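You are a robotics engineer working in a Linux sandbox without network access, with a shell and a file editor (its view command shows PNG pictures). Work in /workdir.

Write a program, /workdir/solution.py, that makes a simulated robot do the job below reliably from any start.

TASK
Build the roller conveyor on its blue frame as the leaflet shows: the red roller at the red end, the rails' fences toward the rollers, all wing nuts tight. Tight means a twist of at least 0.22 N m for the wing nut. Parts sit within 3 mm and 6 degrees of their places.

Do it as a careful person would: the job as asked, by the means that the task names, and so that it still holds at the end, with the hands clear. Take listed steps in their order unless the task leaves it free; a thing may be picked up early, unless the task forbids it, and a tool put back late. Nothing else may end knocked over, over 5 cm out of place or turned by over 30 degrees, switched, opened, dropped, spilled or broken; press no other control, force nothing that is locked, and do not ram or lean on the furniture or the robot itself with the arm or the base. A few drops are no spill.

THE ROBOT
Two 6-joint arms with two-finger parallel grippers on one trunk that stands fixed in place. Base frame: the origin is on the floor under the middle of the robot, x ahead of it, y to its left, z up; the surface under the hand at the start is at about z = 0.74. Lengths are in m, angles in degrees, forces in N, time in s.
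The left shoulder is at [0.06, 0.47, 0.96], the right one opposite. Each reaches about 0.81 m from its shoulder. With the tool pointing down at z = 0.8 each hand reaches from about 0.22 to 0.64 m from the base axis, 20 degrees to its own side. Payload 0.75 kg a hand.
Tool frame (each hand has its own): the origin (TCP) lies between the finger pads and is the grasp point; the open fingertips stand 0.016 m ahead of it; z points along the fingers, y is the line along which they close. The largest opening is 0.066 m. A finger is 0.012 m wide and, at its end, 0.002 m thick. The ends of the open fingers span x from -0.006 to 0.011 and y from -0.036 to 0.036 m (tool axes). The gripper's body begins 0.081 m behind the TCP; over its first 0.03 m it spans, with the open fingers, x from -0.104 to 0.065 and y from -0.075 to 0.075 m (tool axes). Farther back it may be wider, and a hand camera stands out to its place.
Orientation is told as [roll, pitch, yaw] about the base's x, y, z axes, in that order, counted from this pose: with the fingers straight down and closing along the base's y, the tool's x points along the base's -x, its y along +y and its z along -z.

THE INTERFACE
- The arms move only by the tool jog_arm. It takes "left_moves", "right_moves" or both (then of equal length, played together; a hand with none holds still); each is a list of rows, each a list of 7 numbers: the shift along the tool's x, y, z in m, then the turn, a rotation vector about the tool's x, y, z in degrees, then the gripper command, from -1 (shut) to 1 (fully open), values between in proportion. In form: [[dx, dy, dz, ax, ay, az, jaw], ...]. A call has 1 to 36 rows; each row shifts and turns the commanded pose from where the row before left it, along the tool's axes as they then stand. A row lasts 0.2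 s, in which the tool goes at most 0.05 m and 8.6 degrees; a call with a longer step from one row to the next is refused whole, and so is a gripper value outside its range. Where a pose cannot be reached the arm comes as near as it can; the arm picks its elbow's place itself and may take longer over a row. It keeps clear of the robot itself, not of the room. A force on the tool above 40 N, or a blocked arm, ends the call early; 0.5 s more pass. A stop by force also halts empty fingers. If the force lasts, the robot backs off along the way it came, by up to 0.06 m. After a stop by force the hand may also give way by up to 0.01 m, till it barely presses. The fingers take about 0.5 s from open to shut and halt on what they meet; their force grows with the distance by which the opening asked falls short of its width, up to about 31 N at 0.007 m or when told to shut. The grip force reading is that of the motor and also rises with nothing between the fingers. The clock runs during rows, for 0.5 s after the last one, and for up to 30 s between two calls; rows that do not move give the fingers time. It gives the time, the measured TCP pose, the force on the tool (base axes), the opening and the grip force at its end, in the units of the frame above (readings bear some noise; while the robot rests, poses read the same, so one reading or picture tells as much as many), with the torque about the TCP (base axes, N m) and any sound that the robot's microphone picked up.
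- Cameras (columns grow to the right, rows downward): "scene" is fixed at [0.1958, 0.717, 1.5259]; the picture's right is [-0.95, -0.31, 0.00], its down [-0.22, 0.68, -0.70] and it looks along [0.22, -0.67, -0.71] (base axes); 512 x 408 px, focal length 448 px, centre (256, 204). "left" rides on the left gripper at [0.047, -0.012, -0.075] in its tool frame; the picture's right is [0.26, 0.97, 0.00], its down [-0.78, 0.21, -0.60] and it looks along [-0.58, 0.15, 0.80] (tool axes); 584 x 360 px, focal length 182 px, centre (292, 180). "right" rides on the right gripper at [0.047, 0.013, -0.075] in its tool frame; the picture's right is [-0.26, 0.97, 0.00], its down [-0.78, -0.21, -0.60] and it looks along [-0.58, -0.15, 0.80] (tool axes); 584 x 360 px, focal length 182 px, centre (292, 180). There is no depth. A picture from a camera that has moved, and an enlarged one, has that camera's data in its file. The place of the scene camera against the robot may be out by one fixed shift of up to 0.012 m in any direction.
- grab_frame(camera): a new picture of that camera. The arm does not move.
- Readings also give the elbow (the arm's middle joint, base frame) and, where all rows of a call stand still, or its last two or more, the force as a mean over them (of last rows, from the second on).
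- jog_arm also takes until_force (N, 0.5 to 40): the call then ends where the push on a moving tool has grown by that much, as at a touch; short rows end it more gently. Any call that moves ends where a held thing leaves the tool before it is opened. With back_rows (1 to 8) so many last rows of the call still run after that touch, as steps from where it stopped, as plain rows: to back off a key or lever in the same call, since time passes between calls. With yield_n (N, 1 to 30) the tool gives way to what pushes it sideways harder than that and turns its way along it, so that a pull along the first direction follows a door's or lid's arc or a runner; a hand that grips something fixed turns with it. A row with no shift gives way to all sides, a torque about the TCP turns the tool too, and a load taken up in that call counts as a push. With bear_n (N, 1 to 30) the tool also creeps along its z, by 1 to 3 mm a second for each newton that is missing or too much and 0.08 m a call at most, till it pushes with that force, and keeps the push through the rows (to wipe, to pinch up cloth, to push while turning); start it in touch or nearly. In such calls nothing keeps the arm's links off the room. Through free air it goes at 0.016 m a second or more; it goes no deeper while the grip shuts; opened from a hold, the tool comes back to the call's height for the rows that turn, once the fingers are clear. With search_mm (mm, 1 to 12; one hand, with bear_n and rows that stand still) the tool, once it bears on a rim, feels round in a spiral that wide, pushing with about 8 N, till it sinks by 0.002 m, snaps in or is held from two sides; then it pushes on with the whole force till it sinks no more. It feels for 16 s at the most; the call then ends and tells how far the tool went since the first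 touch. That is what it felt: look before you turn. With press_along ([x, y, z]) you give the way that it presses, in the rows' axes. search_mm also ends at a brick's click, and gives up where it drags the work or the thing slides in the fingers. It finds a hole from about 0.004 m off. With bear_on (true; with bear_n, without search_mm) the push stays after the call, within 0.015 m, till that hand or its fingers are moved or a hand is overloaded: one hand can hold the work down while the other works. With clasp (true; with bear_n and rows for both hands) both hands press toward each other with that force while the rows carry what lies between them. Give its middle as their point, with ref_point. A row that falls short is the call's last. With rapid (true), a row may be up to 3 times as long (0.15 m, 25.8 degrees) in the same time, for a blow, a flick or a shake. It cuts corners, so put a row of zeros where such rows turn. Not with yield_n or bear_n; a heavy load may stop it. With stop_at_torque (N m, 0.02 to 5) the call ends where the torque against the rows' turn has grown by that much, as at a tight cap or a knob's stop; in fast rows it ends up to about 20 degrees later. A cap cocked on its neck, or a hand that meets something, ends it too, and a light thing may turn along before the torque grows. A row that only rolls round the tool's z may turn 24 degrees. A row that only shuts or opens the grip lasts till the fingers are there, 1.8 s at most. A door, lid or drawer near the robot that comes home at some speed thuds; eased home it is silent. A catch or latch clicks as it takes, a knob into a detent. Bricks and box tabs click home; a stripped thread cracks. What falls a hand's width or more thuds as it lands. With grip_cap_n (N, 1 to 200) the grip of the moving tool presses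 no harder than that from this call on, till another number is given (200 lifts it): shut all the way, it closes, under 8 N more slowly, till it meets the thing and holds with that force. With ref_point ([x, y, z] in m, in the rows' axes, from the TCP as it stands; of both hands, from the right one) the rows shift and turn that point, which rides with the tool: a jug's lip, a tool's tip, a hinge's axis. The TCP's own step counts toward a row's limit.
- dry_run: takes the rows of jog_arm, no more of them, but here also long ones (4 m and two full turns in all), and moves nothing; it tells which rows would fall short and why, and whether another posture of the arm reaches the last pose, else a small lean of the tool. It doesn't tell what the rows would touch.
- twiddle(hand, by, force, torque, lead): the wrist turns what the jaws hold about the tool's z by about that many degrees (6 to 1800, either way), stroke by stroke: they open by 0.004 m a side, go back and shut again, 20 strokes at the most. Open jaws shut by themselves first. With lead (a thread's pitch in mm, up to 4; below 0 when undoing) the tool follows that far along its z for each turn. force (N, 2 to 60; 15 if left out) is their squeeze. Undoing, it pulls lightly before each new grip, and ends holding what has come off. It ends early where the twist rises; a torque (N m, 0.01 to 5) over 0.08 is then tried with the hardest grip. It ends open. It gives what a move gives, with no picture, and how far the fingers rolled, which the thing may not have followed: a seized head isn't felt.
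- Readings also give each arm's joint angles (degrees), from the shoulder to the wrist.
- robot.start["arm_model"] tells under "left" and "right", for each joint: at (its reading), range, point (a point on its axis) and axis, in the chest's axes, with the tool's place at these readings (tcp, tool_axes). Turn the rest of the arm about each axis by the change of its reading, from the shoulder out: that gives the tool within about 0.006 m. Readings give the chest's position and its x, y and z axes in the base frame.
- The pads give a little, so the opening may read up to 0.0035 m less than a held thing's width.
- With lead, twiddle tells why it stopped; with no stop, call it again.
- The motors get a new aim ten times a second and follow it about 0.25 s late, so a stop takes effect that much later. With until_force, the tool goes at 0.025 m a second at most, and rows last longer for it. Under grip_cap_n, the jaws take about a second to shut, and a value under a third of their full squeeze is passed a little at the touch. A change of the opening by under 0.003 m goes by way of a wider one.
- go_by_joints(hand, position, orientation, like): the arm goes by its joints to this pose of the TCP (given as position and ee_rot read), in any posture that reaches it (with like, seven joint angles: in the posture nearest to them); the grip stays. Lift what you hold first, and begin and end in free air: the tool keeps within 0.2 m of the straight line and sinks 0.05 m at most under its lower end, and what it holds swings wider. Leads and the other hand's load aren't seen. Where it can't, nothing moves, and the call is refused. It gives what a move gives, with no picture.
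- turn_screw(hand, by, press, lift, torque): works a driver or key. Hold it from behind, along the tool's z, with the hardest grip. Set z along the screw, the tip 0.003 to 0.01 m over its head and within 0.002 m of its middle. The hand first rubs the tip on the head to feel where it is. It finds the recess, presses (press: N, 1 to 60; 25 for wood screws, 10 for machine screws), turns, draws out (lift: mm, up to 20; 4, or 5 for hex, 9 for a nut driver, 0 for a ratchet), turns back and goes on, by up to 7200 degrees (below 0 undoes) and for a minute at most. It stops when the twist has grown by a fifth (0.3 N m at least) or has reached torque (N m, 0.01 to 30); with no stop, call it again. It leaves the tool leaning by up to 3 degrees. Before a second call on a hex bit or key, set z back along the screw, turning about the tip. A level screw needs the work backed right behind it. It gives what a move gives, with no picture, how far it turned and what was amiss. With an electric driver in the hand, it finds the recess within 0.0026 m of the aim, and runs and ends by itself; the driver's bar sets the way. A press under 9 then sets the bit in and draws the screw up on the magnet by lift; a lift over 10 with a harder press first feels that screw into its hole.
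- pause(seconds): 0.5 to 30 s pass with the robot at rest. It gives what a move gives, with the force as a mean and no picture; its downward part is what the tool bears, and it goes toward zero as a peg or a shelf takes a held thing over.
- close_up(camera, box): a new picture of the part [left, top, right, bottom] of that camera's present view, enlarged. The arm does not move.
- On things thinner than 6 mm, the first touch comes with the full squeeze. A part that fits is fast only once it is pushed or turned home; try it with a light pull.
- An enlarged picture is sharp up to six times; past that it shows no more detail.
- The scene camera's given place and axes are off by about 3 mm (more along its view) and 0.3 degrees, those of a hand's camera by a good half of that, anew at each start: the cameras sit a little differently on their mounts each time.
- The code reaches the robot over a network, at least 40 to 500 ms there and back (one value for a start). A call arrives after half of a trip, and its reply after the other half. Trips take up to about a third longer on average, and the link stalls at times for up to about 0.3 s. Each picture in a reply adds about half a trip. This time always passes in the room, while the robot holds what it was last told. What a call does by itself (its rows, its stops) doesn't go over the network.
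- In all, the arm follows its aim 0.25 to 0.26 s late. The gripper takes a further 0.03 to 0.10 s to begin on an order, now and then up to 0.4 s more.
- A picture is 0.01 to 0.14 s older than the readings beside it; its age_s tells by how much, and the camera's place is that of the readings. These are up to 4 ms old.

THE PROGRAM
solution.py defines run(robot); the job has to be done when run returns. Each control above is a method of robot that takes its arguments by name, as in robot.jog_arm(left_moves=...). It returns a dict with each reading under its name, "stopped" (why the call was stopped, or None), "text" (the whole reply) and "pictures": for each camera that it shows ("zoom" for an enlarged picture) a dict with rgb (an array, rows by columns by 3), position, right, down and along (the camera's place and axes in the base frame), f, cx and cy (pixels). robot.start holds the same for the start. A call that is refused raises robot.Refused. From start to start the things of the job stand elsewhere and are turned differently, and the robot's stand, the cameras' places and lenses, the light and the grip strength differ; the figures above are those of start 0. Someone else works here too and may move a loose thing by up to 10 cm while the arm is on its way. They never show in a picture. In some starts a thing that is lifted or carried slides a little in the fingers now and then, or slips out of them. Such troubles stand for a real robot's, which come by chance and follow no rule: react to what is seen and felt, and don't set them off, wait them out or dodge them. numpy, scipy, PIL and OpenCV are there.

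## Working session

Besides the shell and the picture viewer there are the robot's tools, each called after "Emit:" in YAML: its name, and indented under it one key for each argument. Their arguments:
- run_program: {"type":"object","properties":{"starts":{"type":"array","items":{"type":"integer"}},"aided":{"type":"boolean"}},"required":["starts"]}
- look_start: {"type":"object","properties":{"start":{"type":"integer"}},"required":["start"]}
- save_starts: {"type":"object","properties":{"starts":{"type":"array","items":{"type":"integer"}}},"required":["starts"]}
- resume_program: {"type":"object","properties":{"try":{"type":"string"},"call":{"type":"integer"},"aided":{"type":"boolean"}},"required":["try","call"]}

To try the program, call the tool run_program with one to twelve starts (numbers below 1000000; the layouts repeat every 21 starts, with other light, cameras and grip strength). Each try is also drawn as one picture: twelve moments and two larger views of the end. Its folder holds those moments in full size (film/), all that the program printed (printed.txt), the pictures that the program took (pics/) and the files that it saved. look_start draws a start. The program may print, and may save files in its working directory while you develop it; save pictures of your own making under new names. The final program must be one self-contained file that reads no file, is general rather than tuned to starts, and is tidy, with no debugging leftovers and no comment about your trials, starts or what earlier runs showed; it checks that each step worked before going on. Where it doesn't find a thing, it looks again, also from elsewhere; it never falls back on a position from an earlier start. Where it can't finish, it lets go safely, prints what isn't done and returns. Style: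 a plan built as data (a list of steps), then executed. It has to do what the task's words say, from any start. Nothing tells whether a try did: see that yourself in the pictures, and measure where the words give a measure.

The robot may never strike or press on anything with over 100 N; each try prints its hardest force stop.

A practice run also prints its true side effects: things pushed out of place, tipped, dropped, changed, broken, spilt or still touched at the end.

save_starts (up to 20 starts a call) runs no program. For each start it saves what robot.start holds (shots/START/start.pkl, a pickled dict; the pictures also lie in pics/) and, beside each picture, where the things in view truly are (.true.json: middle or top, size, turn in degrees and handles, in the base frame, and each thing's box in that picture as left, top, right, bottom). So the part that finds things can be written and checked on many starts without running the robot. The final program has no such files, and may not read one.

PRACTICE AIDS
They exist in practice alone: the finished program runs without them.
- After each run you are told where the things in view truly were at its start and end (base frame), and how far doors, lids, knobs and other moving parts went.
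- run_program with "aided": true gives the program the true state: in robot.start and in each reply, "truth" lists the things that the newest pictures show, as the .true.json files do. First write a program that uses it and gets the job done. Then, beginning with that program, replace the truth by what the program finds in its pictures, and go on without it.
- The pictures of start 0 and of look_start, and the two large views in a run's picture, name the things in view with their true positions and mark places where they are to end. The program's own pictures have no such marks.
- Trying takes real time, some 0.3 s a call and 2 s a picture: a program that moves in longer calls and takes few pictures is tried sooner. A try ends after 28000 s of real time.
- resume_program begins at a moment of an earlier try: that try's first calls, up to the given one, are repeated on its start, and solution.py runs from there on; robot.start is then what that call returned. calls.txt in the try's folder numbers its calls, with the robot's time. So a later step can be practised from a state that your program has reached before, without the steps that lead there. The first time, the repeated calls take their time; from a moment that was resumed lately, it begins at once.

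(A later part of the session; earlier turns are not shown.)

```bash
cd /workdir && cat src/a_geometry.py src/b_parts.py src/c_belief.py
```

```text
"""Builds the roller conveyor on its blue frame with two arms and their hand cameras.

Lengths are in mm and angles in radians. Places are in the base frame, with z = 0 on the table.
"""
from collections import namedtuple
from itertools import product

import cv2
import numpy as np
from scipy.spatial import ConvexHull
from scipy.spatial.transform import Rotation

DEG = np.pi / 180
TABLE_Z = 740.0
UP = np.array([0.0, 0.0, 1.0])


class Trouble(Exception):
    """Something did not work out; the step that met it may be tried again."""


# ---------------------------------------------------------------- poses

def pose(x=0.0, y=0.0, z=0.0, turn=(0, 0, 0)):
    """A 4 x 4 pose from a shift and a rotation vector."""
    T = np.eye(4)
    T[:3, :3] = cv2.Rodrigues(np.array(turn, float))[0]
    T[:3, 3] = x, y, z
    return T


def rx(angle):
    return pose(turn=(angle, 0, 0))


def ry(angle):
    return pose(turn=(0, angle, 0))


def rz(angle):
    return pose(turn=(0, 0, angle))


def inv(T):
    back = np.eye(4)
    back[:3, :3] = T[:3, :3].T
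    back[:3, 3] = -T[:3, 3] @ T[:3, :3]
    return back


def apply(T, points):
    return np.asarray(points) @ T[:3, :3].T + T[:3, 3]


def moved(T, by):
    """T shifted by by[:3] and turned by by[3:], both in its own axes."""
    return T @ pose(*by[:3], turn=by[3:])


def between(A, B):
    """The six numbers that move A to B."""
    T = inv(A) @ B
    return np.r_[T[:3, 3], Rotation.from_matrix(T[:3, :3]).as_rotvec()]


def raised(T, height):
    return pose(z=height) @ T


def norm(v):
    return np.linalg.norm(v, axis=-1)


def unit(v):
    return v / (norm(v)[..., None] + 1e-12)


def swing(a, b):
    """The shortest turn that takes direction a to direction b."""
    axis = np.cross(a, b)
    return pose(turn=unit(axis) * np.arctan2(norm(axis), np.dot(a, b)))


def adjoint(T):
    """Maps a small motion in the axes of T to the same motion about the world's origin."""
    A = np.zeros((6, 6))
    A[:3, :3] = A[3:, 3:] = T[:3, :3]
    A[:3, 3:] = np.cross(T[:3, 3], T[:3, :3].T).T
    return A


def ramp(value, zero, one):
    return np.clip((value - zero) / (one - zero), 0, 1)


# ---------------------------------------------------------------- shapes

class Shape:
    """A union of convex solids, with sample points along its edges and along rims that are drawn on it."""

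    def __init__(self, solids, spacing, rims=(), exact_above=-np.inf, rounding=0.1):
        self.solids, self.rounding = [np.array(solid, float) for solid in solids], rounding
        self.corners = np.vstack(self.solids)
        self.middle = (self.corners.min(0) + self.corners.max(0)) / 2
        self.radius = norm(self.corners - self.middle).max()
        self.lengthwise = np.eye(3)[np.ptp(self.corners, axis=0).argmax()]
        self.planes, rows = [], []
        for solid in self.solids:
            hull = ConvexHull(solid)
            self.planes.append(np.hsplit(np.unique(hull.equations.round(6), axis=0), [3]))
            for (i, k), j in np.ndenumerate(hull.neighbors):
                n1, n2 = hull.equations[[i, j], :3]
                if j > i and n1 @ n2 < 0.9995:
                    a, b = solid[np.delete(hull.simplices[i], k)]
                    count = max(1, round(norm(b - a) / spacing))
                    rows += [(a + (b - a) * (m + 0.5) / count, unit(b - a), n1, n2) for m in range(count)]
        for rim in map(np.array, rims):
            face = unit(np.cross(rim[1] - rim[0], rim[2] - rim[1]))
            rows += [((a + b) / 2, unit(b - a), face, face) for a, b in zip(rim, np.roll(rim, 1, 0))]
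        rows = np.array([row for row in rows if row[0][2] > exact_above])
        for face in (2, 3):
            rows = rows[self.distance(rows[:, 0] + 0.2 * rows[:, face]) > 0.05]
        self.points, self.along, self.face1, self.face2 = rows.transpose(1, 0, 2)
        self.outposts = self.points[np.unique((self.points / 4).round(), axis=0, return_index=True)[1]]
        bend = (self.face1 * self.face2).sum(1)
        self.sharp = (bend < 0.75) | (bend > 0.9999)
        self.crosswise = (abs(self.along @ self.lengthwise) < 0.8) & (self.radius > 70)

    def distance(self, points):
        """A lower bound of each point's distance from the shape; below zero inside it."""
        return np.min([(normals @ points.T + offsets).max(0) for normals, offsets in self.planes], 0)

    def hides(self, points, eye, grown):
        """Which points lie behind the shape, made thicker by `grown`, as seen from the eye."""
        rays, hidden = (eye - points).T, np.zeros(len(points), bool)
        for normals, offsets in self.planes:
            height = normals @ eye + offsets[:, 0] - grown
            nearness = normals / height[:, None] @ rays
            hidden |= nearness[height > 0].min(0, initial=np.inf) > nearness[height < 0].max(0, initial=1)
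        return hidden


BOTH = (-1, 1)
NOTCH_X, NOTCH_YS = 69.9, (-105, -35, 35, 105)
STUD_X, STUD_Y, STUD_TOP = 76.0, 148.0, 77.5
FRAME_TOP, RAIL_THICKNESS = 60.0, 3.0
FRAME_HALF_X, FRAME_HALF_Y = 88.0, 160.0


def box(xs, ys, zs):
    return list(product(xs, ys, zs))


def about(middle, half):
    return middle - half, middle + half


def ring(radius, z, count=24, x=0, y=0):
    return [(x + radius * np.cos(a), y + radius * np.sin(a), z) for a in np.arange(count) * 2 * np.pi / count]


def frame_shape():
    """x runs across the conveyor and y along it, with the red end at -y."""
    solids = [box(about(0, STUD_X), about(end * 147.9, 9.9), (7.7, 27.5)) for end in BOTH]
    for side, end in product(BOTH, BOTH):
        x, y = side * 75.8, end * 147.9
        solids.append(box(about(x, 11.65), about(y, 11.35), (2, FRAME_TOP - 0.15)))
        stud = (16, side * STUD_X, end * STUD_Y)
        solids.append(ring(4, 58, *stud) + ring(4, STUD_TOP - 1, *stud) + ring(3.2, STUD_TOP, *stud))
    cuts = [-137] + [y for notch in NOTCH_YS for y in about(notch, 9.4)] + [137]
    for x in about(0, NOTCH_X):
        solids.append(box(about(x, 2.5), about(0, 137), (12.5, 36)))
        for a, b in zip(cuts[::2], cuts[1::2]):
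            solids.append(box(about(x, 2.5), (a, b), (35, 58)) + box(about(x, 1.8), (a + 0.7, b - 0.7), [FRAME_TOP]))
    return Shape(solids, 3)


def bush_shape():
    """x runs along the side plate that it sits on, y along the axle."""
    solids = []
    for ys, half, z0 in (((-7, -3.15), 12.85, 0), ((3.15, 7), 12.85, 0), ((-3.5, 3.5), 8.9, 4)):
        solids.append(box(about(0, half), ys, (z0, 13.25)))
        prong = ((4.45, z0), (half, z0), (half, 27.3), (5.55, 27.3), (4.45, 25.4))
        solids += [[(side * x, y, z) for x, z in prong for y in ys] for side in BOTH]
    for side, start in product(BOTH, (0, 30, 60)):
        arc = [(4.45 * np.sin(a * DEG), 17.7 - 4.45 * np.cos(a * DEG)) for a in (start, start + 30)]
        solids.append([(side * x, y, z) for x, z in arc + [(5.5, 12.3)] for y in about(0, 7)])
    return Shape(solids, 1.5)


def roller_shape():
    """The axle runs along x."""
    tube, discs, axle = [(20, 57.7, 40), (18.8, 58.9, 40)], [(15.7, 60.1, 32)], [(4, 77.4, 16)]
    return Shape([[(end * z, x, y) for rim in rims for x, y, z in ring(*rim) for end in BOTH] for rims in (tube, discs, axle)], 3)


def rail_shape():
    """x runs along the rail, and the fence stands at +y."""
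    solids = [box(about(0, 160), about(0, 11.85), (0, RAIL_THICKNESS)), box(about(0, 107.4), (9.25, 11.85), (0, 29.8))]
    return Shape(solids, 3, [ring(4.7, RAIL_THICKNESS, x=x) for x in about(0, STUD_Y)])


def nut_shape():
    """The wings stand out along x."""
    wing = ((6.4, 1.9), (10.3, 1.9), (19.2, 13.4), (18, 20), (12.7, 20), (6.4, 10.2))
    solids = [[(side * x, y, z) for x, z in wing for y in about(0, 1.55)] for side in BOTH]
    return Shape(solids + [ring(8.1, 0) + ring(8, 10.6)], 1.5, [ring(5, 10.6)], rounding=0.2)


def finger_shape(side):
    """One finger in tool axes, with the gripper shut."""
    def slab(outline):
        return [(x, side * (0.07 + 0.1 * (16.6 - z) + out), z) for x, z, thick in outline for out in (0, thick)]
    waist = [(19.7, -40, 21.1), (-21.7, -40, 21.1)]
    knuckle = [(x, z, 19) for x, z, _ in ring(7.9, 0, 16, 23, -53.4)]
    return Shape([slab(waist + [(8.63, 16.6, 1.1), (-1.74, 16.6, 1.1)]),
                  slab(waist + knuckle + [(-27.3, -56, 21.1), (-27.3, -68, 21.1)])], 2, exact_above=-36)


FINGERS = [finger_shape(side) for side in BOTH]
FINGERTIP = np.array([3.45, 0, 16.6])
PALM = Shape([box((-104, 65), about(0, 75), (-130, -81)), box((35, 65), about(0, 32), (-90, -61))], 15)



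# ---------------------------------------------------------------- the kit

# T: the tool's pose in the part's axes; width: of the part between the shut fingers; span: what the open fingers
# must clear; cost: how much less sure this grip is; fitting: whether the part can be put into the conveyor with it;
# spin: by how many degrees the part may turn about its own z as the fingers shut.
Grip = namedtuple("Grip", "T width span cost fitting spin")

# colour: what to search the pictures for; rests: how it can lie, the usual way first;
# twins: the turns that leave it looking the same; entry: how far it sinks after it first meets the frame.
Kind = namedtuple("Kind", "name shape colour rests twins grips entry")

# A part's place in the conveyor, in the frame's axes.
Seat = namedtuple("Seat", "kind T")

BUSH_Z, ROLLER_Z, NUT_Z = 32.0, 49.4, FRAME_TOP + RAIL_THICKNESS
TILTS = list(range(-50, 51, 5))
ALL_ROUND = TILTS + [side * tilt for side in BOTH for tilt in (65, 80, 90, 105, 125, 135, 155)] + [180]


def grips(place, depth, yaws, width, tilts=TILTS, fitting=-1, cost=0.0, span=0.0, spin=0.0):
    """Grips with the fingertips that deep past a place, tilted about the line along which the fingers close."""
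    return [Grip(place @ rz(yaw * DEG) @ ry(np.pi + tilt * DEG) @ pose(*(depth * UP - FINGERTIP)),
                 width, max(width, span), cost, abs(tilt) <= fitting, spin) for yaw in yaws for tilt in tilts]


def frame_grips(end, fenced):
    """Grips that keep the hand over one half of the frame: on the near post, or on the near rail's fence."""
    point, width = ((10.5 - STUD_X, end * 95, FRAME_TOP + 12), 3) if fenced else ((-STUD_X, end * STUD_Y, 38), 23.3)
    return [grip for grip in grips(pose(*point), 0, (-90, 90), width)
            if end * grip.T[1, 2] < 0.01 and (end * apply(grip.T, PALM.corners)[:, 1]).min() > 22]


def lying(shape, turn):
    return raised(turn, -apply(turn, shape.corners)[:, 2].min())


def kinds():
    half_turns, far = [pose(), rz(np.pi)], [tilt for tilt in TILTS if abs(tilt) >= 30]
    frame, bush, roller, rail, nut = frame_shape(), bush_shape(), roller_shape(), rail_shape(), nut_shape()
    yield Kind("frame", frame, "blue", [pose()], [pose()], [], 0)
    yield Kind("saddle bush", bush, "grey",
               [lying(bush, turn) for turn in (pose(), rx(np.pi / 2), ry(np.pi / 2), rx(np.pi))], half_turns,
               grips(pose(0, 0, 12.5), 3.5, [0], 14.1, ALL_ROUND, fitting=35)
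               + grips(pose(0, 0, 14), 2.5, [90], 25.8, ALL_ROUND, cost=0.2)
               + grips(pose(0, 0, 19), 1, (-25, 0, 25), 14.1, far, cost=1.5, span=24, spin=12)
               + grips(pose(0, 0, 19), 1, (70, 90, 110), 25.8, far, cost=1.5, span=30, spin=10), FRAME_TOP - BUSH_Z)
    for name, colour in (("steel roller", "grey"), ("red roller", "red")):
        yield Kind(name, roller, colour, [pose(z=35), pose(z=20)],
                   [turn @ rx(spin * DEG) for turn in half_turns for spin in range(-15, 16, 5)],
                   grips(pose(0, 0, 0), 8, [0], 40, fitting=30), FRAME_TOP + 4 - ROLLER_Z)
    yield Kind("guide rail", rail, "yellow", [pose(), lying(rail, rx(-np.pi / 2))], [pose()],
               grips(pose(0, 10.5, 12), 0, (0, 180), 3, fitting=35), STUD_TOP - FRAME_TOP)
    on_side = [rx(np.pi / 2) @ rz(side * 15 * DEG) for side in BOTH] + [rx(124 * DEG)]
    yield Kind("wing nut", nut, "grey", [lying(nut, turn) for turn in [pose()] + on_side], half_turns,
               [Grip(rz(-14 * DEG) @ pose(z=3 + FINGERTIP[2]) @ ry(np.pi), 16, 16, 0, True, 5)]
               + grips(pose(0, 0, 6.5), 2.5, (-14, 14), 16, cost=0.1, spin=5)
               + grips(pose(0, 0, 13.4), 5, [90], 38, cost=0.6, spin=3)
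               + grips(pose(0, 0, 6.5), 2.5, (-38, 38), 16, far, cost=1.5, span=27, spin=15)
               + grips(pose(0, 0, 11), 0, (75, 90, 105), 37, far, cost=2.5, span=39, spin=8)
               + grips(ry(35 * DEG) @ pose(3.5, 0, 18.5), 3, (-90, 90), 9, ALL_ROUND, cost=1.5)
               + grips(ry(35 * DEG) @ pose(3.5, 0, 17), 1, (-90, 90), 9, (-105, -90, 90, 105), cost=2.5)
               + grips(pose(0, -8, 5.3) @ rx(np.pi / 2), 5.5, (0, 180), 10.6, cost=1.5), 3.5)


FRAME, BUSH, STEEL_ROLLER, RED_ROLLER, RAIL, NUT = kinds()
NUT_GRIP = NUT.grips[0]

BUSH_SEATS = [Seat(BUSH, pose(side * NOTCH_X, y, BUSH_Z) @ rz(np.pi / 2)) for y in NOTCH_YS for side in BOTH]
STEEL_SEATS = [Seat(STEEL_ROLLER, pose(0, y, ROLLER_Z)) for y in NOTCH_YS[1:]]
RED_SEAT = Seat(RED_ROLLER, pose(0, NOTCH_YS[0], ROLLER_Z))
RAIL_SEATS = [Seat(RAIL, pose(-side * STUD_X, 0, FRAME_TOP) @ rz(-side * np.pi / 2)) for side in BOTH]
RED_END_NUTS, BLUE_END_NUTS = ([Seat(NUT, pose(-side * STUD_X, end * STUD_Y, NUT_Z)) for side in BOTH] for end in BOTH)
ROLLER_SEATS = [RED_SEAT] + STEEL_SEATS
SEATS = BUSH_SEATS + ROLLER_SEATS + RAIL_SEATS + BLUE_END_NUTS + RED_END_NUTS
KIT = [FRAME] + [RAIL] * 2 + [RED_ROLLER] + [STEEL_ROLLER] * 3 + [BUSH] * 8 + [NUT] * 4


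def seated(kind, T, seat):
    """Whether a part at T sits in that place. A nut may be anywhere on its stud, and a roller turned about its axle."""
    T = inv(seat) @ T
    if kind is NUT:
        return norm(T[:2, 3]) < 8 and abs(T[2, 3]) < STUD_TOP - NUT_Z and T[2, 2] > 0.99
    upright = T[2, 2] > np.cos(6 * DEG) or kind.shape is RED_ROLLER.shape
    in_line = max((T @ twin)[0, 0] for twin in kind.twins) > np.cos(6 * DEG)
    return norm(T[:3, 3] - 0.7 * UP) < 3 and upright and in_line

# ---------------------------------------------------------------- where things are

class Belief:
    """A Kalman filter over the joints' offsets, the cameras' mounts and the poses of all things."""

    def __init__(self):
        self.nodes, self.cov = [], np.zeros((0, 0))

    def add(self, node):
        self.nodes.append(node)
        self.cov = np.pad(self.cov, (0, 6))
        return slice(len(self.cov) - 6, len(self.cov))

    def blur(self, node, cov, kept=1.0):
        """Keeps that share of what is known about the node and adds doubt."""
        self.cov[node.slot] *= kept
        self.cov[:, node.slot] *= kept
        self.cov[node.slot, node.slot] += cov

    def predict(self, camera, node):
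        """The node's pose in the camera's axes, its derivative by the state and its covariance."""
        T = node.world()
        A = adjoint(inv(T)) @ (node.motions() - camera.motions())
        return inv(camera.world()) @ T, A, A @ self.cov @ A.T

    def update(self, camera, node, seen, information):
        """Takes in that the camera has seen the node at that pose."""
        done = np.zeros(len(self.cov))
        for _ in range(3):
            T, A, S = self.predict(camera, node)
            gain = self.cov @ A.T @ information @ np.linalg.inv(S @ information + np.eye(6))
            change = gain @ (between(T, seen) + A @ done) - done
            done += change
            for other in self.nodes:
                other.nudge(change[other.slot])
        self.cov -= gain @ (A @ self.cov)
        self.cov = (self.cov + self.cov.T) / 2


def variances(spread):
    """A covariance from three deviations in mm and three in degrees."""
    return np.diag((np.array(spread) * [1, 1, 1, DEG, DEG, DEG]) ** 2)


class Node:
    """An uncertain pose, fixed to its parent or, with none, to the table."""

    def __init__(self, belief, parent=None, T=None, spread=0.0, shape=None):
        self.belief, self.slot, self.shape = belief, belief.add(self), shape
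        self.put(parent, pose() if T is None else T, spread)

    def put(self, parent, T, spread):
        self.parent, self.T = parent, T
        self.loosen(spread, kept=0)

    def loosen(self, spread, kept=1.0):
        """Adds doubt, given in the parent's axes."""
        B = np.kron(np.eye(2), self.T[:3, :3].T)
        self.belief.blur(self, B @ variances(spread) @ B.T, kept)

    def world(self):
        return self.parent.world() @ self.T if self.parent else self.T

    def motions(self):
        J = self.parent.motions() if self.parent else np.zeros((6, len(self.belief.cov)))
        J[:, self.slot] = self.own_motions()
        return J

    def own_motions(self):
        return adjoint(self.world())

    def nudge(self, by):
        self.T = moved(self.T, by)
```

```bash
cd /workdir && cat src/d_arm.py src/e_vision.py
```

```text
# ---------------------------------------------------------------- arms

UPPER_ARM, ELBOW_JOG, FOREARM, HAND = 300.0, 60.0, 300.0, 200.0
JOINT_AXES = (2, 1, 1, 2, 1, 2)
LINKS = (pose(), pose(ELBOW_JOG, 0, UPPER_ARM), pose(z=FOREARM), pose(), pose(), pose(z=HAND))
JOINT_MIN = np.array([-120, -80, 15, -100, 15, -166]) * DEG
JOINT_MAX = np.array([120, 68, 150, 100, 118, 166]) * DEG
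LONGEST_REACH = 600.0
WIDEST = 66.0


def chain(shoulder, q):
    """The tool's pose and each joint's motion about the world's origin."""
    T, motions = pose(*shoulder), np.zeros((6, 6))
    places = np.zeros((6, 3))
    for j, (axis, link) in enumerate(zip(JOINT_AXES, LINKS)):
        places[j], motions[3:, j] = T[:3, 3], T[:3, axis]
        T = T @ pose(turn=np.eye(3)[axis] * q[j]) @ link
    motions[:3] = np.cross(places, motions[3:].T).T
    return T, motions


def joints_for(shoulder, T, longest=605.0):
    """Joint angles for one tool pose or a stack of them, and how far the wrist would be from the shoulder."""
    wrist = T[..., :3, 3] - HAND * T[..., :3, 2] - shoulder
    reach = norm(wrist)
    span, upper = np.clip(reach, 50, longest), np.hypot(UPPER_ARM, ELBOW_JOG)
    slope, waist = np.arccos(wrist[..., 2] / reach), np.arctan2(wrist[..., 1], wrist[..., 0])
    lift = slope - np.arccos((upper ** 2 + span ** 2 - FOREARM ** 2) / (2 * upper * span))
    lift = lift - np.arctan2(ELBOW_JOG, UPPER_ARM)
    pitch = slope + np.arccos((FOREARM ** 2 + span ** 2 - upper ** 2) / (2 * FOREARM * span))
    R = Rotation.from_euler("ZY", np.stack([waist, pitch], -1)).inv().as_matrix() @ T[..., :3, :3]
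    return np.stack([waist, lift, pitch - lift, np.arctan2(R[..., 1, 2], R[..., 0, 2]),
                     np.arccos(R[..., 2, 2]), np.arctan2(R[..., 2, 1], -R[..., 2, 0])], -1), reach


class Joints(Node):
    """The tool's pose by the joints' readings and their offsets."""

    def __init__(self, belief, shoulder):
        self.shoulder, self.reading, self.offset = shoulder, np.zeros(6), np.zeros(6)
        super().__init__(belief)
        belief.blur(self, np.diag((np.array([1.2, 1, 1, 3.5, 2.5, 3]) * DEG) ** 2))

    def own_motions(self):
        return self.axes

    def nudge(self, by):
        self.offset = self.offset + by
        self.T, self.axes = chain(self.shoulder, self.reading + self.offset)


class Arm:
    """Moves one arm by its joints, leading each by the slack that its friction gives it."""

    WOBBLE = np.array([0.5, 0.5, 0.5, 0.12, 0.12, 0.12])
    SAG = np.array([0, 0.4, 0, 0, 0, 0]) * DEG
    SLACK = np.array([0.3, 0.72, 0.42, 0.1, 0.08, 0.22]) * DEG
    TRIAL_SHIFTS = np.array(list(product(*[np.linspace(-8, 8, 33)] * 3))) * [1, 1, 2.5]

    def __init__(self, robot, belief, name):
        self.robot, self.name = robot, name
        self.side = 1 if name == "left" else -1
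        self.shoulder = np.array([60, 470 * self.side, 960 - TABLE_Z])
        self.joints = Joints(belief, self.shoulder)
        self.tool = Node(belief, self.joints, spread=self.WOBBLE)
        self.fingers = [Node(belief, self.tool, shape=shape) for shape in FINGERS]
        self.read(robot.start)
        picture = robot.start["pictures"][name]
        u, _, vt = np.linalg.svd(np.c_[picture["right"], picture["down"], picture["along"]])
        lens = pose(*(np.array(picture["position"]) * 1000 - TABLE_Z * UP))
        lens[:3, :3] = u @ vt
        self.camera = Node(belief, self.tool, inv(self.tool.world()) @ lens, (2, 2, 2, 0.25, 0.25, 0.25))
        self.whole_view = Picture(picture)
        self.aim, self.jaw = self.joints.reading, WIDEST

    @property
    def q(self):
        return self.joints.reading + self.joints.offset

    def read(self, reply):
        T = pose(*(np.array(reply[self.name + "_position"]) * 1000 - TABLE_Z * UP))
        T[:3, :3] = Rotation.from_euler("xyz", reply[self.name + "_ee_rot"], degrees=True).as_matrix() * [-1, 1, -1]
        reading = joints_for(self.shoulder, T)[0]
        kept = 0.99 * np.exp(-norm(reading - self.joints.reading) / (30 * DEG))
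        self.tool.T = moved(pose(), kept * between(pose(), self.tool.T))
        self.tool.loosen(self.WOBBLE * np.sqrt(1 - kept ** 2), kept)
        self.joints.reading = reading
        self.joints.nudge(0)
        self.reply, self.opening = reply, reply[self.name + "_opening"] * 1000
        for side, finger in zip(BOTH, self.fingers):
            finger.put(self.tool, pose(y=side * self.opening / 2), (0.05, 0.2, 0.05, 0.05, 0.05, 0.05))

    def solve(self, T):
        return joints_for(self.shoulder, T @ inv(self.tool.T), LONGEST_REACH)[0]

    def strain(self, T):
        """How awkward tool poses are for this arm: infinite where it cannot work in them."""
        q, reach = joints_for(self.shoulder, T)
        able = ((q > JOINT_MIN) & (q < JOINT_MAX)).all(-1) & (reach < LONGEST_REACH - 8)
        lean = np.arccos(np.clip(-T[..., 2, 2], -1, 1))
        cost = (lean / (30 * DEG)) ** 2 + ramp(reach, 550, 590) ** 2 + 0.3 * (q[..., 5] / np.pi) ** 2
        return np.where(able, cost, np.inf)

    def send(self, aims, jaw, **options):
        """Plays one row for each aim. Tells why the robot stopped early, if it did."""
        self.jaw = float(np.clip(jaw, 0, WIDEST))
        for first in range(0, len(aims), 36):
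            batch = aims[first:first + 36]
            poses = [chain(self.shoulder, aim)[0] for aim in [self.aim] + batch]
            rows = [(between(at, to) / [1000, 1000, 1000, DEG, DEG, DEG]).tolist() + [2 * self.jaw / WIDEST - 1]
                    for at, to in zip(poses, poses[1:])]
            self.read(self.robot.jog_arm(**{self.name + "_moves": rows}, **options))
            self.aim = batch[-1]
            if self.reply["stopped"] or "out of reach" in self.reply["text"]:
                self.aim = self.joints.reading - self.SAG
                return self.reply["stopped"] or "out of reach"
        return None

    def play(self, aims, jaw):
        reason = self.send(aims + aims[-1:], jaw)
        if reason:
            raise Trouble(f"the {self.name} arm was stopped: {reason}")

    def take_up_slack(self, went):
        """After a free move, each joint that went somewhere trails its aim by about its whole slack."""
        lead = np.clip(self.aim + self.SAG - self.joints.reading, -self.SLACK, self.SLACK)
        trailing = np.where(abs(went) > 0.12 * DEG, self.SLACK * np.sign(went), lead)
        self.aim = self.joints.reading - self.SAG + 0.6 * lead + 0.4 * trailing

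    def glide(self, path, jaw=None, speed=40.0, touching=False):
        """Goes through a list of joint angles, at `speed` mm a row at most."""
        aims, at, aim = [], self.q, self.aim
        for goal in path:
            end = goal - self.joints.offset - self.SAG + self.SLACK * np.clip((goal - at) / (0.2 * DEG), -1, 1)
            T, axes = chain(self.shoulder, (at + goal) / 2)
            motion = adjoint(inv(T)) @ axes @ (end - aim)
            count = int(max(norm(motion[:3]) / speed, norm(motion[3:]) / (7 * DEG))) + 1
            aims += list(np.linspace(aim, end, count + 1)[1:])
            last, at, aim = at, goal, end
        if len(aims) > 1:
            aims.insert(-1, 0.7 * aims[-1] + 0.3 * aims[-2])
        self.play(aims, self.jaw if jaw is None else jaw)
        if not touching:
            self.take_up_slack(self.q - last)

    def shift_aim(self, shifts):
        T = chain(self.shoulder, self.aim)[0]
        self.play([joints_for(self.shoulder, pose(*by) @ T)[0] for by in shifts], self.jaw)

    def inch(self, by, touching=False):
        """Shifts the tool a little, by the shift of the aim that does it best through the joints' slack.

        Where it may touch, it takes up the slack first, so as to go straight. Against something fixed it presses,
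        the harder the longer the shift is.
        """
        J = adjoint(pose(*-self.joints.T[:3, 3])) @ self.joints.axes
        shifts, before = self.TRIAL_SHIFTS + by, self.q
        lead = self.aim + self.SAG - self.joints.reading + shifts @ np.linalg.inv(J)[:, :3].T
        miss = (lead - np.clip(lead, -self.SLACK, self.SLACK)) @ J[:3].T - by
        best = shifts[(norm(miss * [1, 1, 0.5]) ** 2 + 0.001 * norm(shifts) ** 2).argmin()]
        self.shift_aim([best - rest * by for rest in ((0.9, 0.6, 0.3, 0) if touching else [0])])
        LOG(2, 'inch', by, 'cmd', best, 'went', J[:3] @ (self.q - before), 'F', self.reply[self.name + '_ft_force'])  #DEV
        if not touching:
            self.take_up_slack(self.q - before)

    def line(self, T, jaw=None, **options):
        """Goes straight to a tool pose."""
        start = self.tool.world()
        way = between(start, T)
        count = int(norm(way[:3]) / 12) + 1
        self.glide([self.solve(moved(start, way * (k + 1) / count)) for k in range(count)], jaw, **options)

    def settle(self, T, point, within):
        """Works a point, given in tool axes, to where it would be with the tool at T. Patience widens the tolerance."""
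        for patience in (1, 1, 1, 1, 1, 1, 1.2, 1.4, 1.6, 1.8, 2, 2.3, 2.6, 3, 3.5, 4):
            miss = apply(T, point) - apply(self.tool.world(), point)
            if norm(miss / within) < patience:
                LOG(1, 'settle', patience, miss, between(self.tool.world(), T)[3:] / DEG)  #DEV
                return
            if norm(miss) > 30:
                break
            self.inch(0.85 * miss)
        raise Trouble(f"the {self.name} hand does not get to its place")

    def roll(self, angle, degrees_a_row=15, **options):
        """Turns the last joint alone. Tells whether it was stopped."""
        count = int(abs(angle) / (degrees_a_row * DEG)) + 1
        return bool(self.send(list(np.linspace(self.aim, self.aim + np.eye(6)[5] * angle, count + 1)[1:]), self.jaw, **options))

    def force(self):
        return np.array(self.reply[self.name + "_ft_force"])

    def twist(self):
        """The torque against a clockwise turn of a hand that points down, in N m."""
        return self.reply[self.name + "_moment"][2]

    def grip(self, width):
        self.send([self.aim] * 3, width)

    def release(self, width):
        """Stops pushing and opens the fingers."""
        T, slack = (chain(self.shoulder, q)[0] for q in (self.aim, self.joints.reading - self.SAG))
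        if norm(between(T, slack)[:3]) > 25:
            self.send(list(np.linspace(self.aim, self.joints.reading - self.SAG, 9)), self.jaw)
            T = slack
        T[:3, 3] = slack[:3, 3]
        self.send([joints_for(self.shoulder, T)[0]] * 3, width)

# ---------------------------------------------------------------- pictures

Sighting = namedtuple("Sighting", "quality T information share")


def sample(image, pixels):
    return cv2.remap(image, np.ascontiguousarray(pixels, np.float32), None, cv2.INTER_LINEAR,
                     borderMode=cv2.BORDER_REPLICATE)


def fill(mask, outlines, grown=0):
    """Paints the convex hulls of sets of pixels, widened by that many pixels."""
    for pixels in outlines:
        hull = cv2.convexHull(np.int32(np.clip(pixels, -1e4, 1e4) * 8))
        cv2.fillConvexPoly(mask, hull, 1, shift=3)
        if grown >= 1:
            cv2.polylines(mask, [hull], True, 1, int(2 * grown), shift=3)
    return mask


class Picture:
    """A camera's picture with its lens. All poses here are in the camera's axes."""

    def __init__(self, picture):
        self.rgb, self.f = np.float32(picture["rgb"]), picture["f"]
        self.centre = np.array([picture["cx"], picture["cy"]]) - 0.5
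        self.size = np.array(self.rgb.shape[1::-1])
        self.layers = {}

    def pixels(self, points):
        return points[..., :2] / np.maximum(points[..., 2:], 1) * self.f + self.centre

    def shows(self, points):
        pixels = self.pixels(points)
        return ((pixels > 3) & (pixels < self.size - 4)).all(-1) & (points[..., 2] > 10)

    def tones(self):
        """Brightness, redness and blueness, in logarithms."""
        r, g, b = cv2.split(np.log(cv2.GaussianBlur(self.rgb, (0, 0), 0.7) + 12))
        return (r + g + b) / 3, r - g, b - g

    def layer(self, scale):
        """The image to find edges in: plain colours at the finest scale, mostly hue at the coarser ones."""
        if scale not in self.layers:
            image = self.rgb if scale == 1 else cv2.merge(self.tones()) * np.float32([70, 160, 160])
            self.layers[scale] = cv2.GaussianBlur(image, (0, 0), 0.7 * scale)
        return self.layers[scale]

    def colours(self):
        """How much each pixel looks like each material, judged against the table's own colour."""
        light, red, blue = self.tones()
        wood = (red > 0.1) & (red < 0.6) & (blue < -0.2) & (blue > -2.6 * red)
        if wood.sum() < 500:
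            return dict.fromkeys(("blue", "red", "yellow", "wood", "grey"), 0 * light)
        red, blue = red / np.median(red[wood]), blue / np.median(blue[wood])
        lit = ramp(light - np.median(light[wood]), -1.2, -0.8)
        found = {"blue": ramp(blue, -0.3, -0.6) * ramp(red, -0.4, -0.8) * lit,
                 "red": ramp(red, 1.8, 2.5),
                 "yellow": ramp(blue - red, 0.55, 0.9) * ramp(blue, 0.9, 1.2)}
        found["wood"] = ramp(abs(blue - red), 0.6, 0.4) * ramp(blue + red, 1.2, 1.5) * (1 - found["red"])
        odd = abs(light - cv2.medianBlur(np.uint8(40 * light), 31) / np.float32(40))
        found["grey"] = (np.maximum(ramp(blue + red, 1.7, 1.1), ramp(odd, 0.25, 0.6))
                         * (1 - found["blue"]) * (1 - found["red"]) * (1 - found["yellow"]))
        return found

    def silhouette(self, bodies, grown=0):
        outlines = [apply(T, solid) for shape, T in bodies for solid in shape.solids]
        return fill(np.zeros(self.rgb.shape[:2], np.float32),
                    [self.pixels(points) for points in outlines if points[:, 2].min() > 5], grown)

    def outline(self, shape, T, blockers):
        """The shape's edge points that can be seen, how plainly each should show, and what share is not hidden."""
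        eye, points = inv(T)[:3, 3], apply(T, shape.points)
        view = unit(eye - shape.points)
        a, b = (shape.face1 * view).sum(1), (shape.face2 * view).sum(1)
        contour = (a > 0) != (b > 0)
        index = np.flatnonzero(contour | (shape.sharp & (a > 0.12) & (b > 0.12)))
        index = facing = index[~shape.hides(shape.points[index], eye, -0.05)]
        index = index[self.shows(points[index])]
        for other, place in blockers:
            middle = apply(place, other.middle)
            near = index[norm(np.cross(unit(points[index]), middle)) < other.radius + 2]
            if len(near):
                back = inv(place)
                index = np.setdiff1d(index, near[other.hides(apply(back, points[near]), back[:3, 3], 0.4)], True)
        beside = shape.points[index] + 0.5 * (shape.face1[index] + shape.face2[index])
        free = contour[index] & ~shape.hides(eye + 5 * (beside - eye), eye, 0)
        plainness = (0.3 + 0.7 * free) * norm(np.cross(shape.along[index], view[index]))
        return index, plainness, len(index) / len(facing)

    def project(self, shape, T, index):
        """The edge points' pixels, the edges' normals, and how a move of the shape shifts them along these."""
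        points = apply(T, shape.points[index])
        normals = unit(np.cross(points, shape.along[index] @ T[:3, :3].T)[:, :2])
        slope = np.c_[normals, -(normals * points[:, :2]).sum(1) / points[:, 2]] * self.f / points[:, 2:] @ T[:3, :3]
        return self.pixels(points), normals, np.c_[slope, np.cross(shape.points[index], slope)]

    def edges(self, pixels, normals, scale, reach):
        """How far along each normal the likeliest edge lies, in pixels, and whether there is one."""
        steps = np.arange(-reach - 2, reach + 3)
        across = pixels[:, None] + normals[:, None] * steps[:, None] * scale
        aside = normals[:, None, ::-1] * [1.5 * scale, -1.5 * scale]
        profile = sum(sample(self.layer(scale), across + side * aside) for side in (-1, 0, 1)) / 3
        contrast = norm(profile[:, 2:] - profile[:, :-2])
        before, here, after = contrast[:, :-2], contrast[:, 1:-1], contrast[:, 2:]
        peak = (here > before) & (here >= after) & (here > 8)
        best = np.arange(len(peak)), (peak * np.sqrt(here) * np.exp(-0.8 * (steps[2:-2] / reach) ** 2)).argmax(1)
        a, b, c = before[best], here[best], after[best]
        return scale * (steps[2:-2][best[1]] + peak[best] * (a - c) / np.minimum(2 * (a - 2 * b + c), -1e-6)), peak[best]

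    def contrast(self, pixels, normals, scale):
        ahead, behind = (sample(self.layer(scale), pixels + side * scale * normals) for side in BOTH)
        return np.sqrt(norm(ahead - behind))

    def slide(self, shape, T, blockers, reach):
        """T swung about the camera, by up to `reach` pixels, to where its outline lies on edges."""
        index = self.outline(shape, T, blockers)[0]
        if len(index) < 10:
            return T
        pixels, normals, _ = self.project(shape, T, index[::len(index) // 120 + 1])
        scale = 1.5 if reach < 15 else 3 if reach < 45 else 6
        steps = np.arange(-round(reach / scale), round(reach / scale) + 1) * scale
        shifts = np.array(list(product(steps, steps)))
        contrast = self.contrast(pixels + shifts[:, None], normals, scale).sum(1)
        shift = shifts[(contrast * (1 - 0.1 * (norm(shifts) / reach) ** 2)).argmax()]
        middle = pixels.mean(0) - self.centre
        return swing(np.r_[middle, self.f], np.r_[middle + shift, self.f]) @ T

    def slide_lengthwise(self, shape, T, blockers, reach):
        """T shifted along the shape, by up to `reach` mm, to where its ends lie on edges."""
        index, plainness, _ = self.outline(shape, T, blockers)
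        crosswise = shape.crosswise[index]
        if crosswise.sum() < 8:
            return T
        poses = [T @ pose(*shape.lengthwise * x) for x in np.linspace(-reach, reach, 81)]
        pixels = self.pixels(np.array([apply(there, shape.points[index[crosswise]]) for there in poses]))
        contrast = self.contrast(pixels, self.project(shape, T, index[crosswise])[1], 1.5)
        return poses[(contrast @ plainness[crosswise]).argmax()]

    def fit(self, shape, T, blockers, expected, cov, scales):
        """Pulls the shape's outline from T onto the picture's edges, coarse to fine.

        The quality is the share of the outline that ends on edges. A long part must match with its ends too.
        """
        prior = np.linalg.inv(cov)
        for scale, reach in [(scale, 4) for scale in scales] + [(1, 3), (1, 2)]:
            index, plainness, share = self.outline(shape, T, blockers)
            if len(index) < 15:
                return Sighting(0, T, None, 0)
            for _ in range(2):
                pixels, normals, J = self.project(shape, T, index)
                offset, found = self.edges(pixels, normals, scale, reach)
                pull, step = prior @ between(T, expected), np.zeros(6)
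                for _ in range(4):
                    miss = (offset - J @ step) / (scale * reach)
                    weight = found / (1 + (miss / 0.3) ** 2) ** 2 / (0.6 * scale * reach) ** 2
                    information = J.T * weight @ J
                    step = np.linalg.solve(information + prior, J.T @ (weight * offset) + pull)
                T = moved(T, step)
        tolerance = 0.7 + shape.rounding * self.f / apply(T, shape.points[index])[:, 2]
        floor = variances([0.1] * 3 + [6 / shape.radius] * 3)
        depth = (inv(T)[:3, 3] - shape.middle) * 0.1 / shape.radius
        floor[:3, :3] += np.outer(depth, depth)
        information = np.linalg.solve(np.eye(6) + information @ floor, information)
        on_edge = found & (abs(offset - J @ step) < tolerance)
        quality = np.average(on_edge, weights=plainness)
        ends = plainness * shape.crosswise[index]
        return Sighting(min(quality, 1.4 * (ends @ on_edge + 6 * quality) / (ends.sum() + 6)), T, information, share)

    def track(self, shape, expected, cov, blockers, enough, tries):
        """Finds a shape near its expected pose, starting from other likely poses while the fit is poor."""
        index, _, share = self.outline(shape, expected, blockers)
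        if len(index) < 20:
            return Sighting(0, expected, None, 0)
        J = self.project(shape, expected, index)[2]
        doubt = np.sqrt(((J @ cov) * J).sum(1).mean())
        scales = [scale for scale in (6, 3, 1.5) if scale < min(doubt, 0.05 * shape.radius * self.f / norm(expected[:3, 3]))]
        draws = np.random.default_rng(0).multivariate_normal(np.zeros(6), cov, tries - 1)
        best = None
        for draw in [np.zeros(6), *draws]:
            T = moved(expected, draw)
            if doubt > 2:
                T = self.slide(shape, T, blockers, min(3 * doubt, 90))
            seen = self.fit(shape, T, blockers, expected, cov, scales)
            if shape.crosswise.any() and seen.quality < 0.85:
                T = self.slide_lengthwise(shape, seen.T, blockers, 2 + 5 * np.sqrt(np.diag(cov)[:3] @ shape.lengthwise))
                seen = max(seen, self.fit(shape, T, blockers, expected, cov, scales[-1:]), key=lambda seen: seen.quality)
            seen = seen._replace(quality=seen.quality * min(1, 1.2 * seen.share / share))
            if best is None or seen.quality > best.quality:
                best = seen
            if best.quality > enough:
                break
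        return best
```

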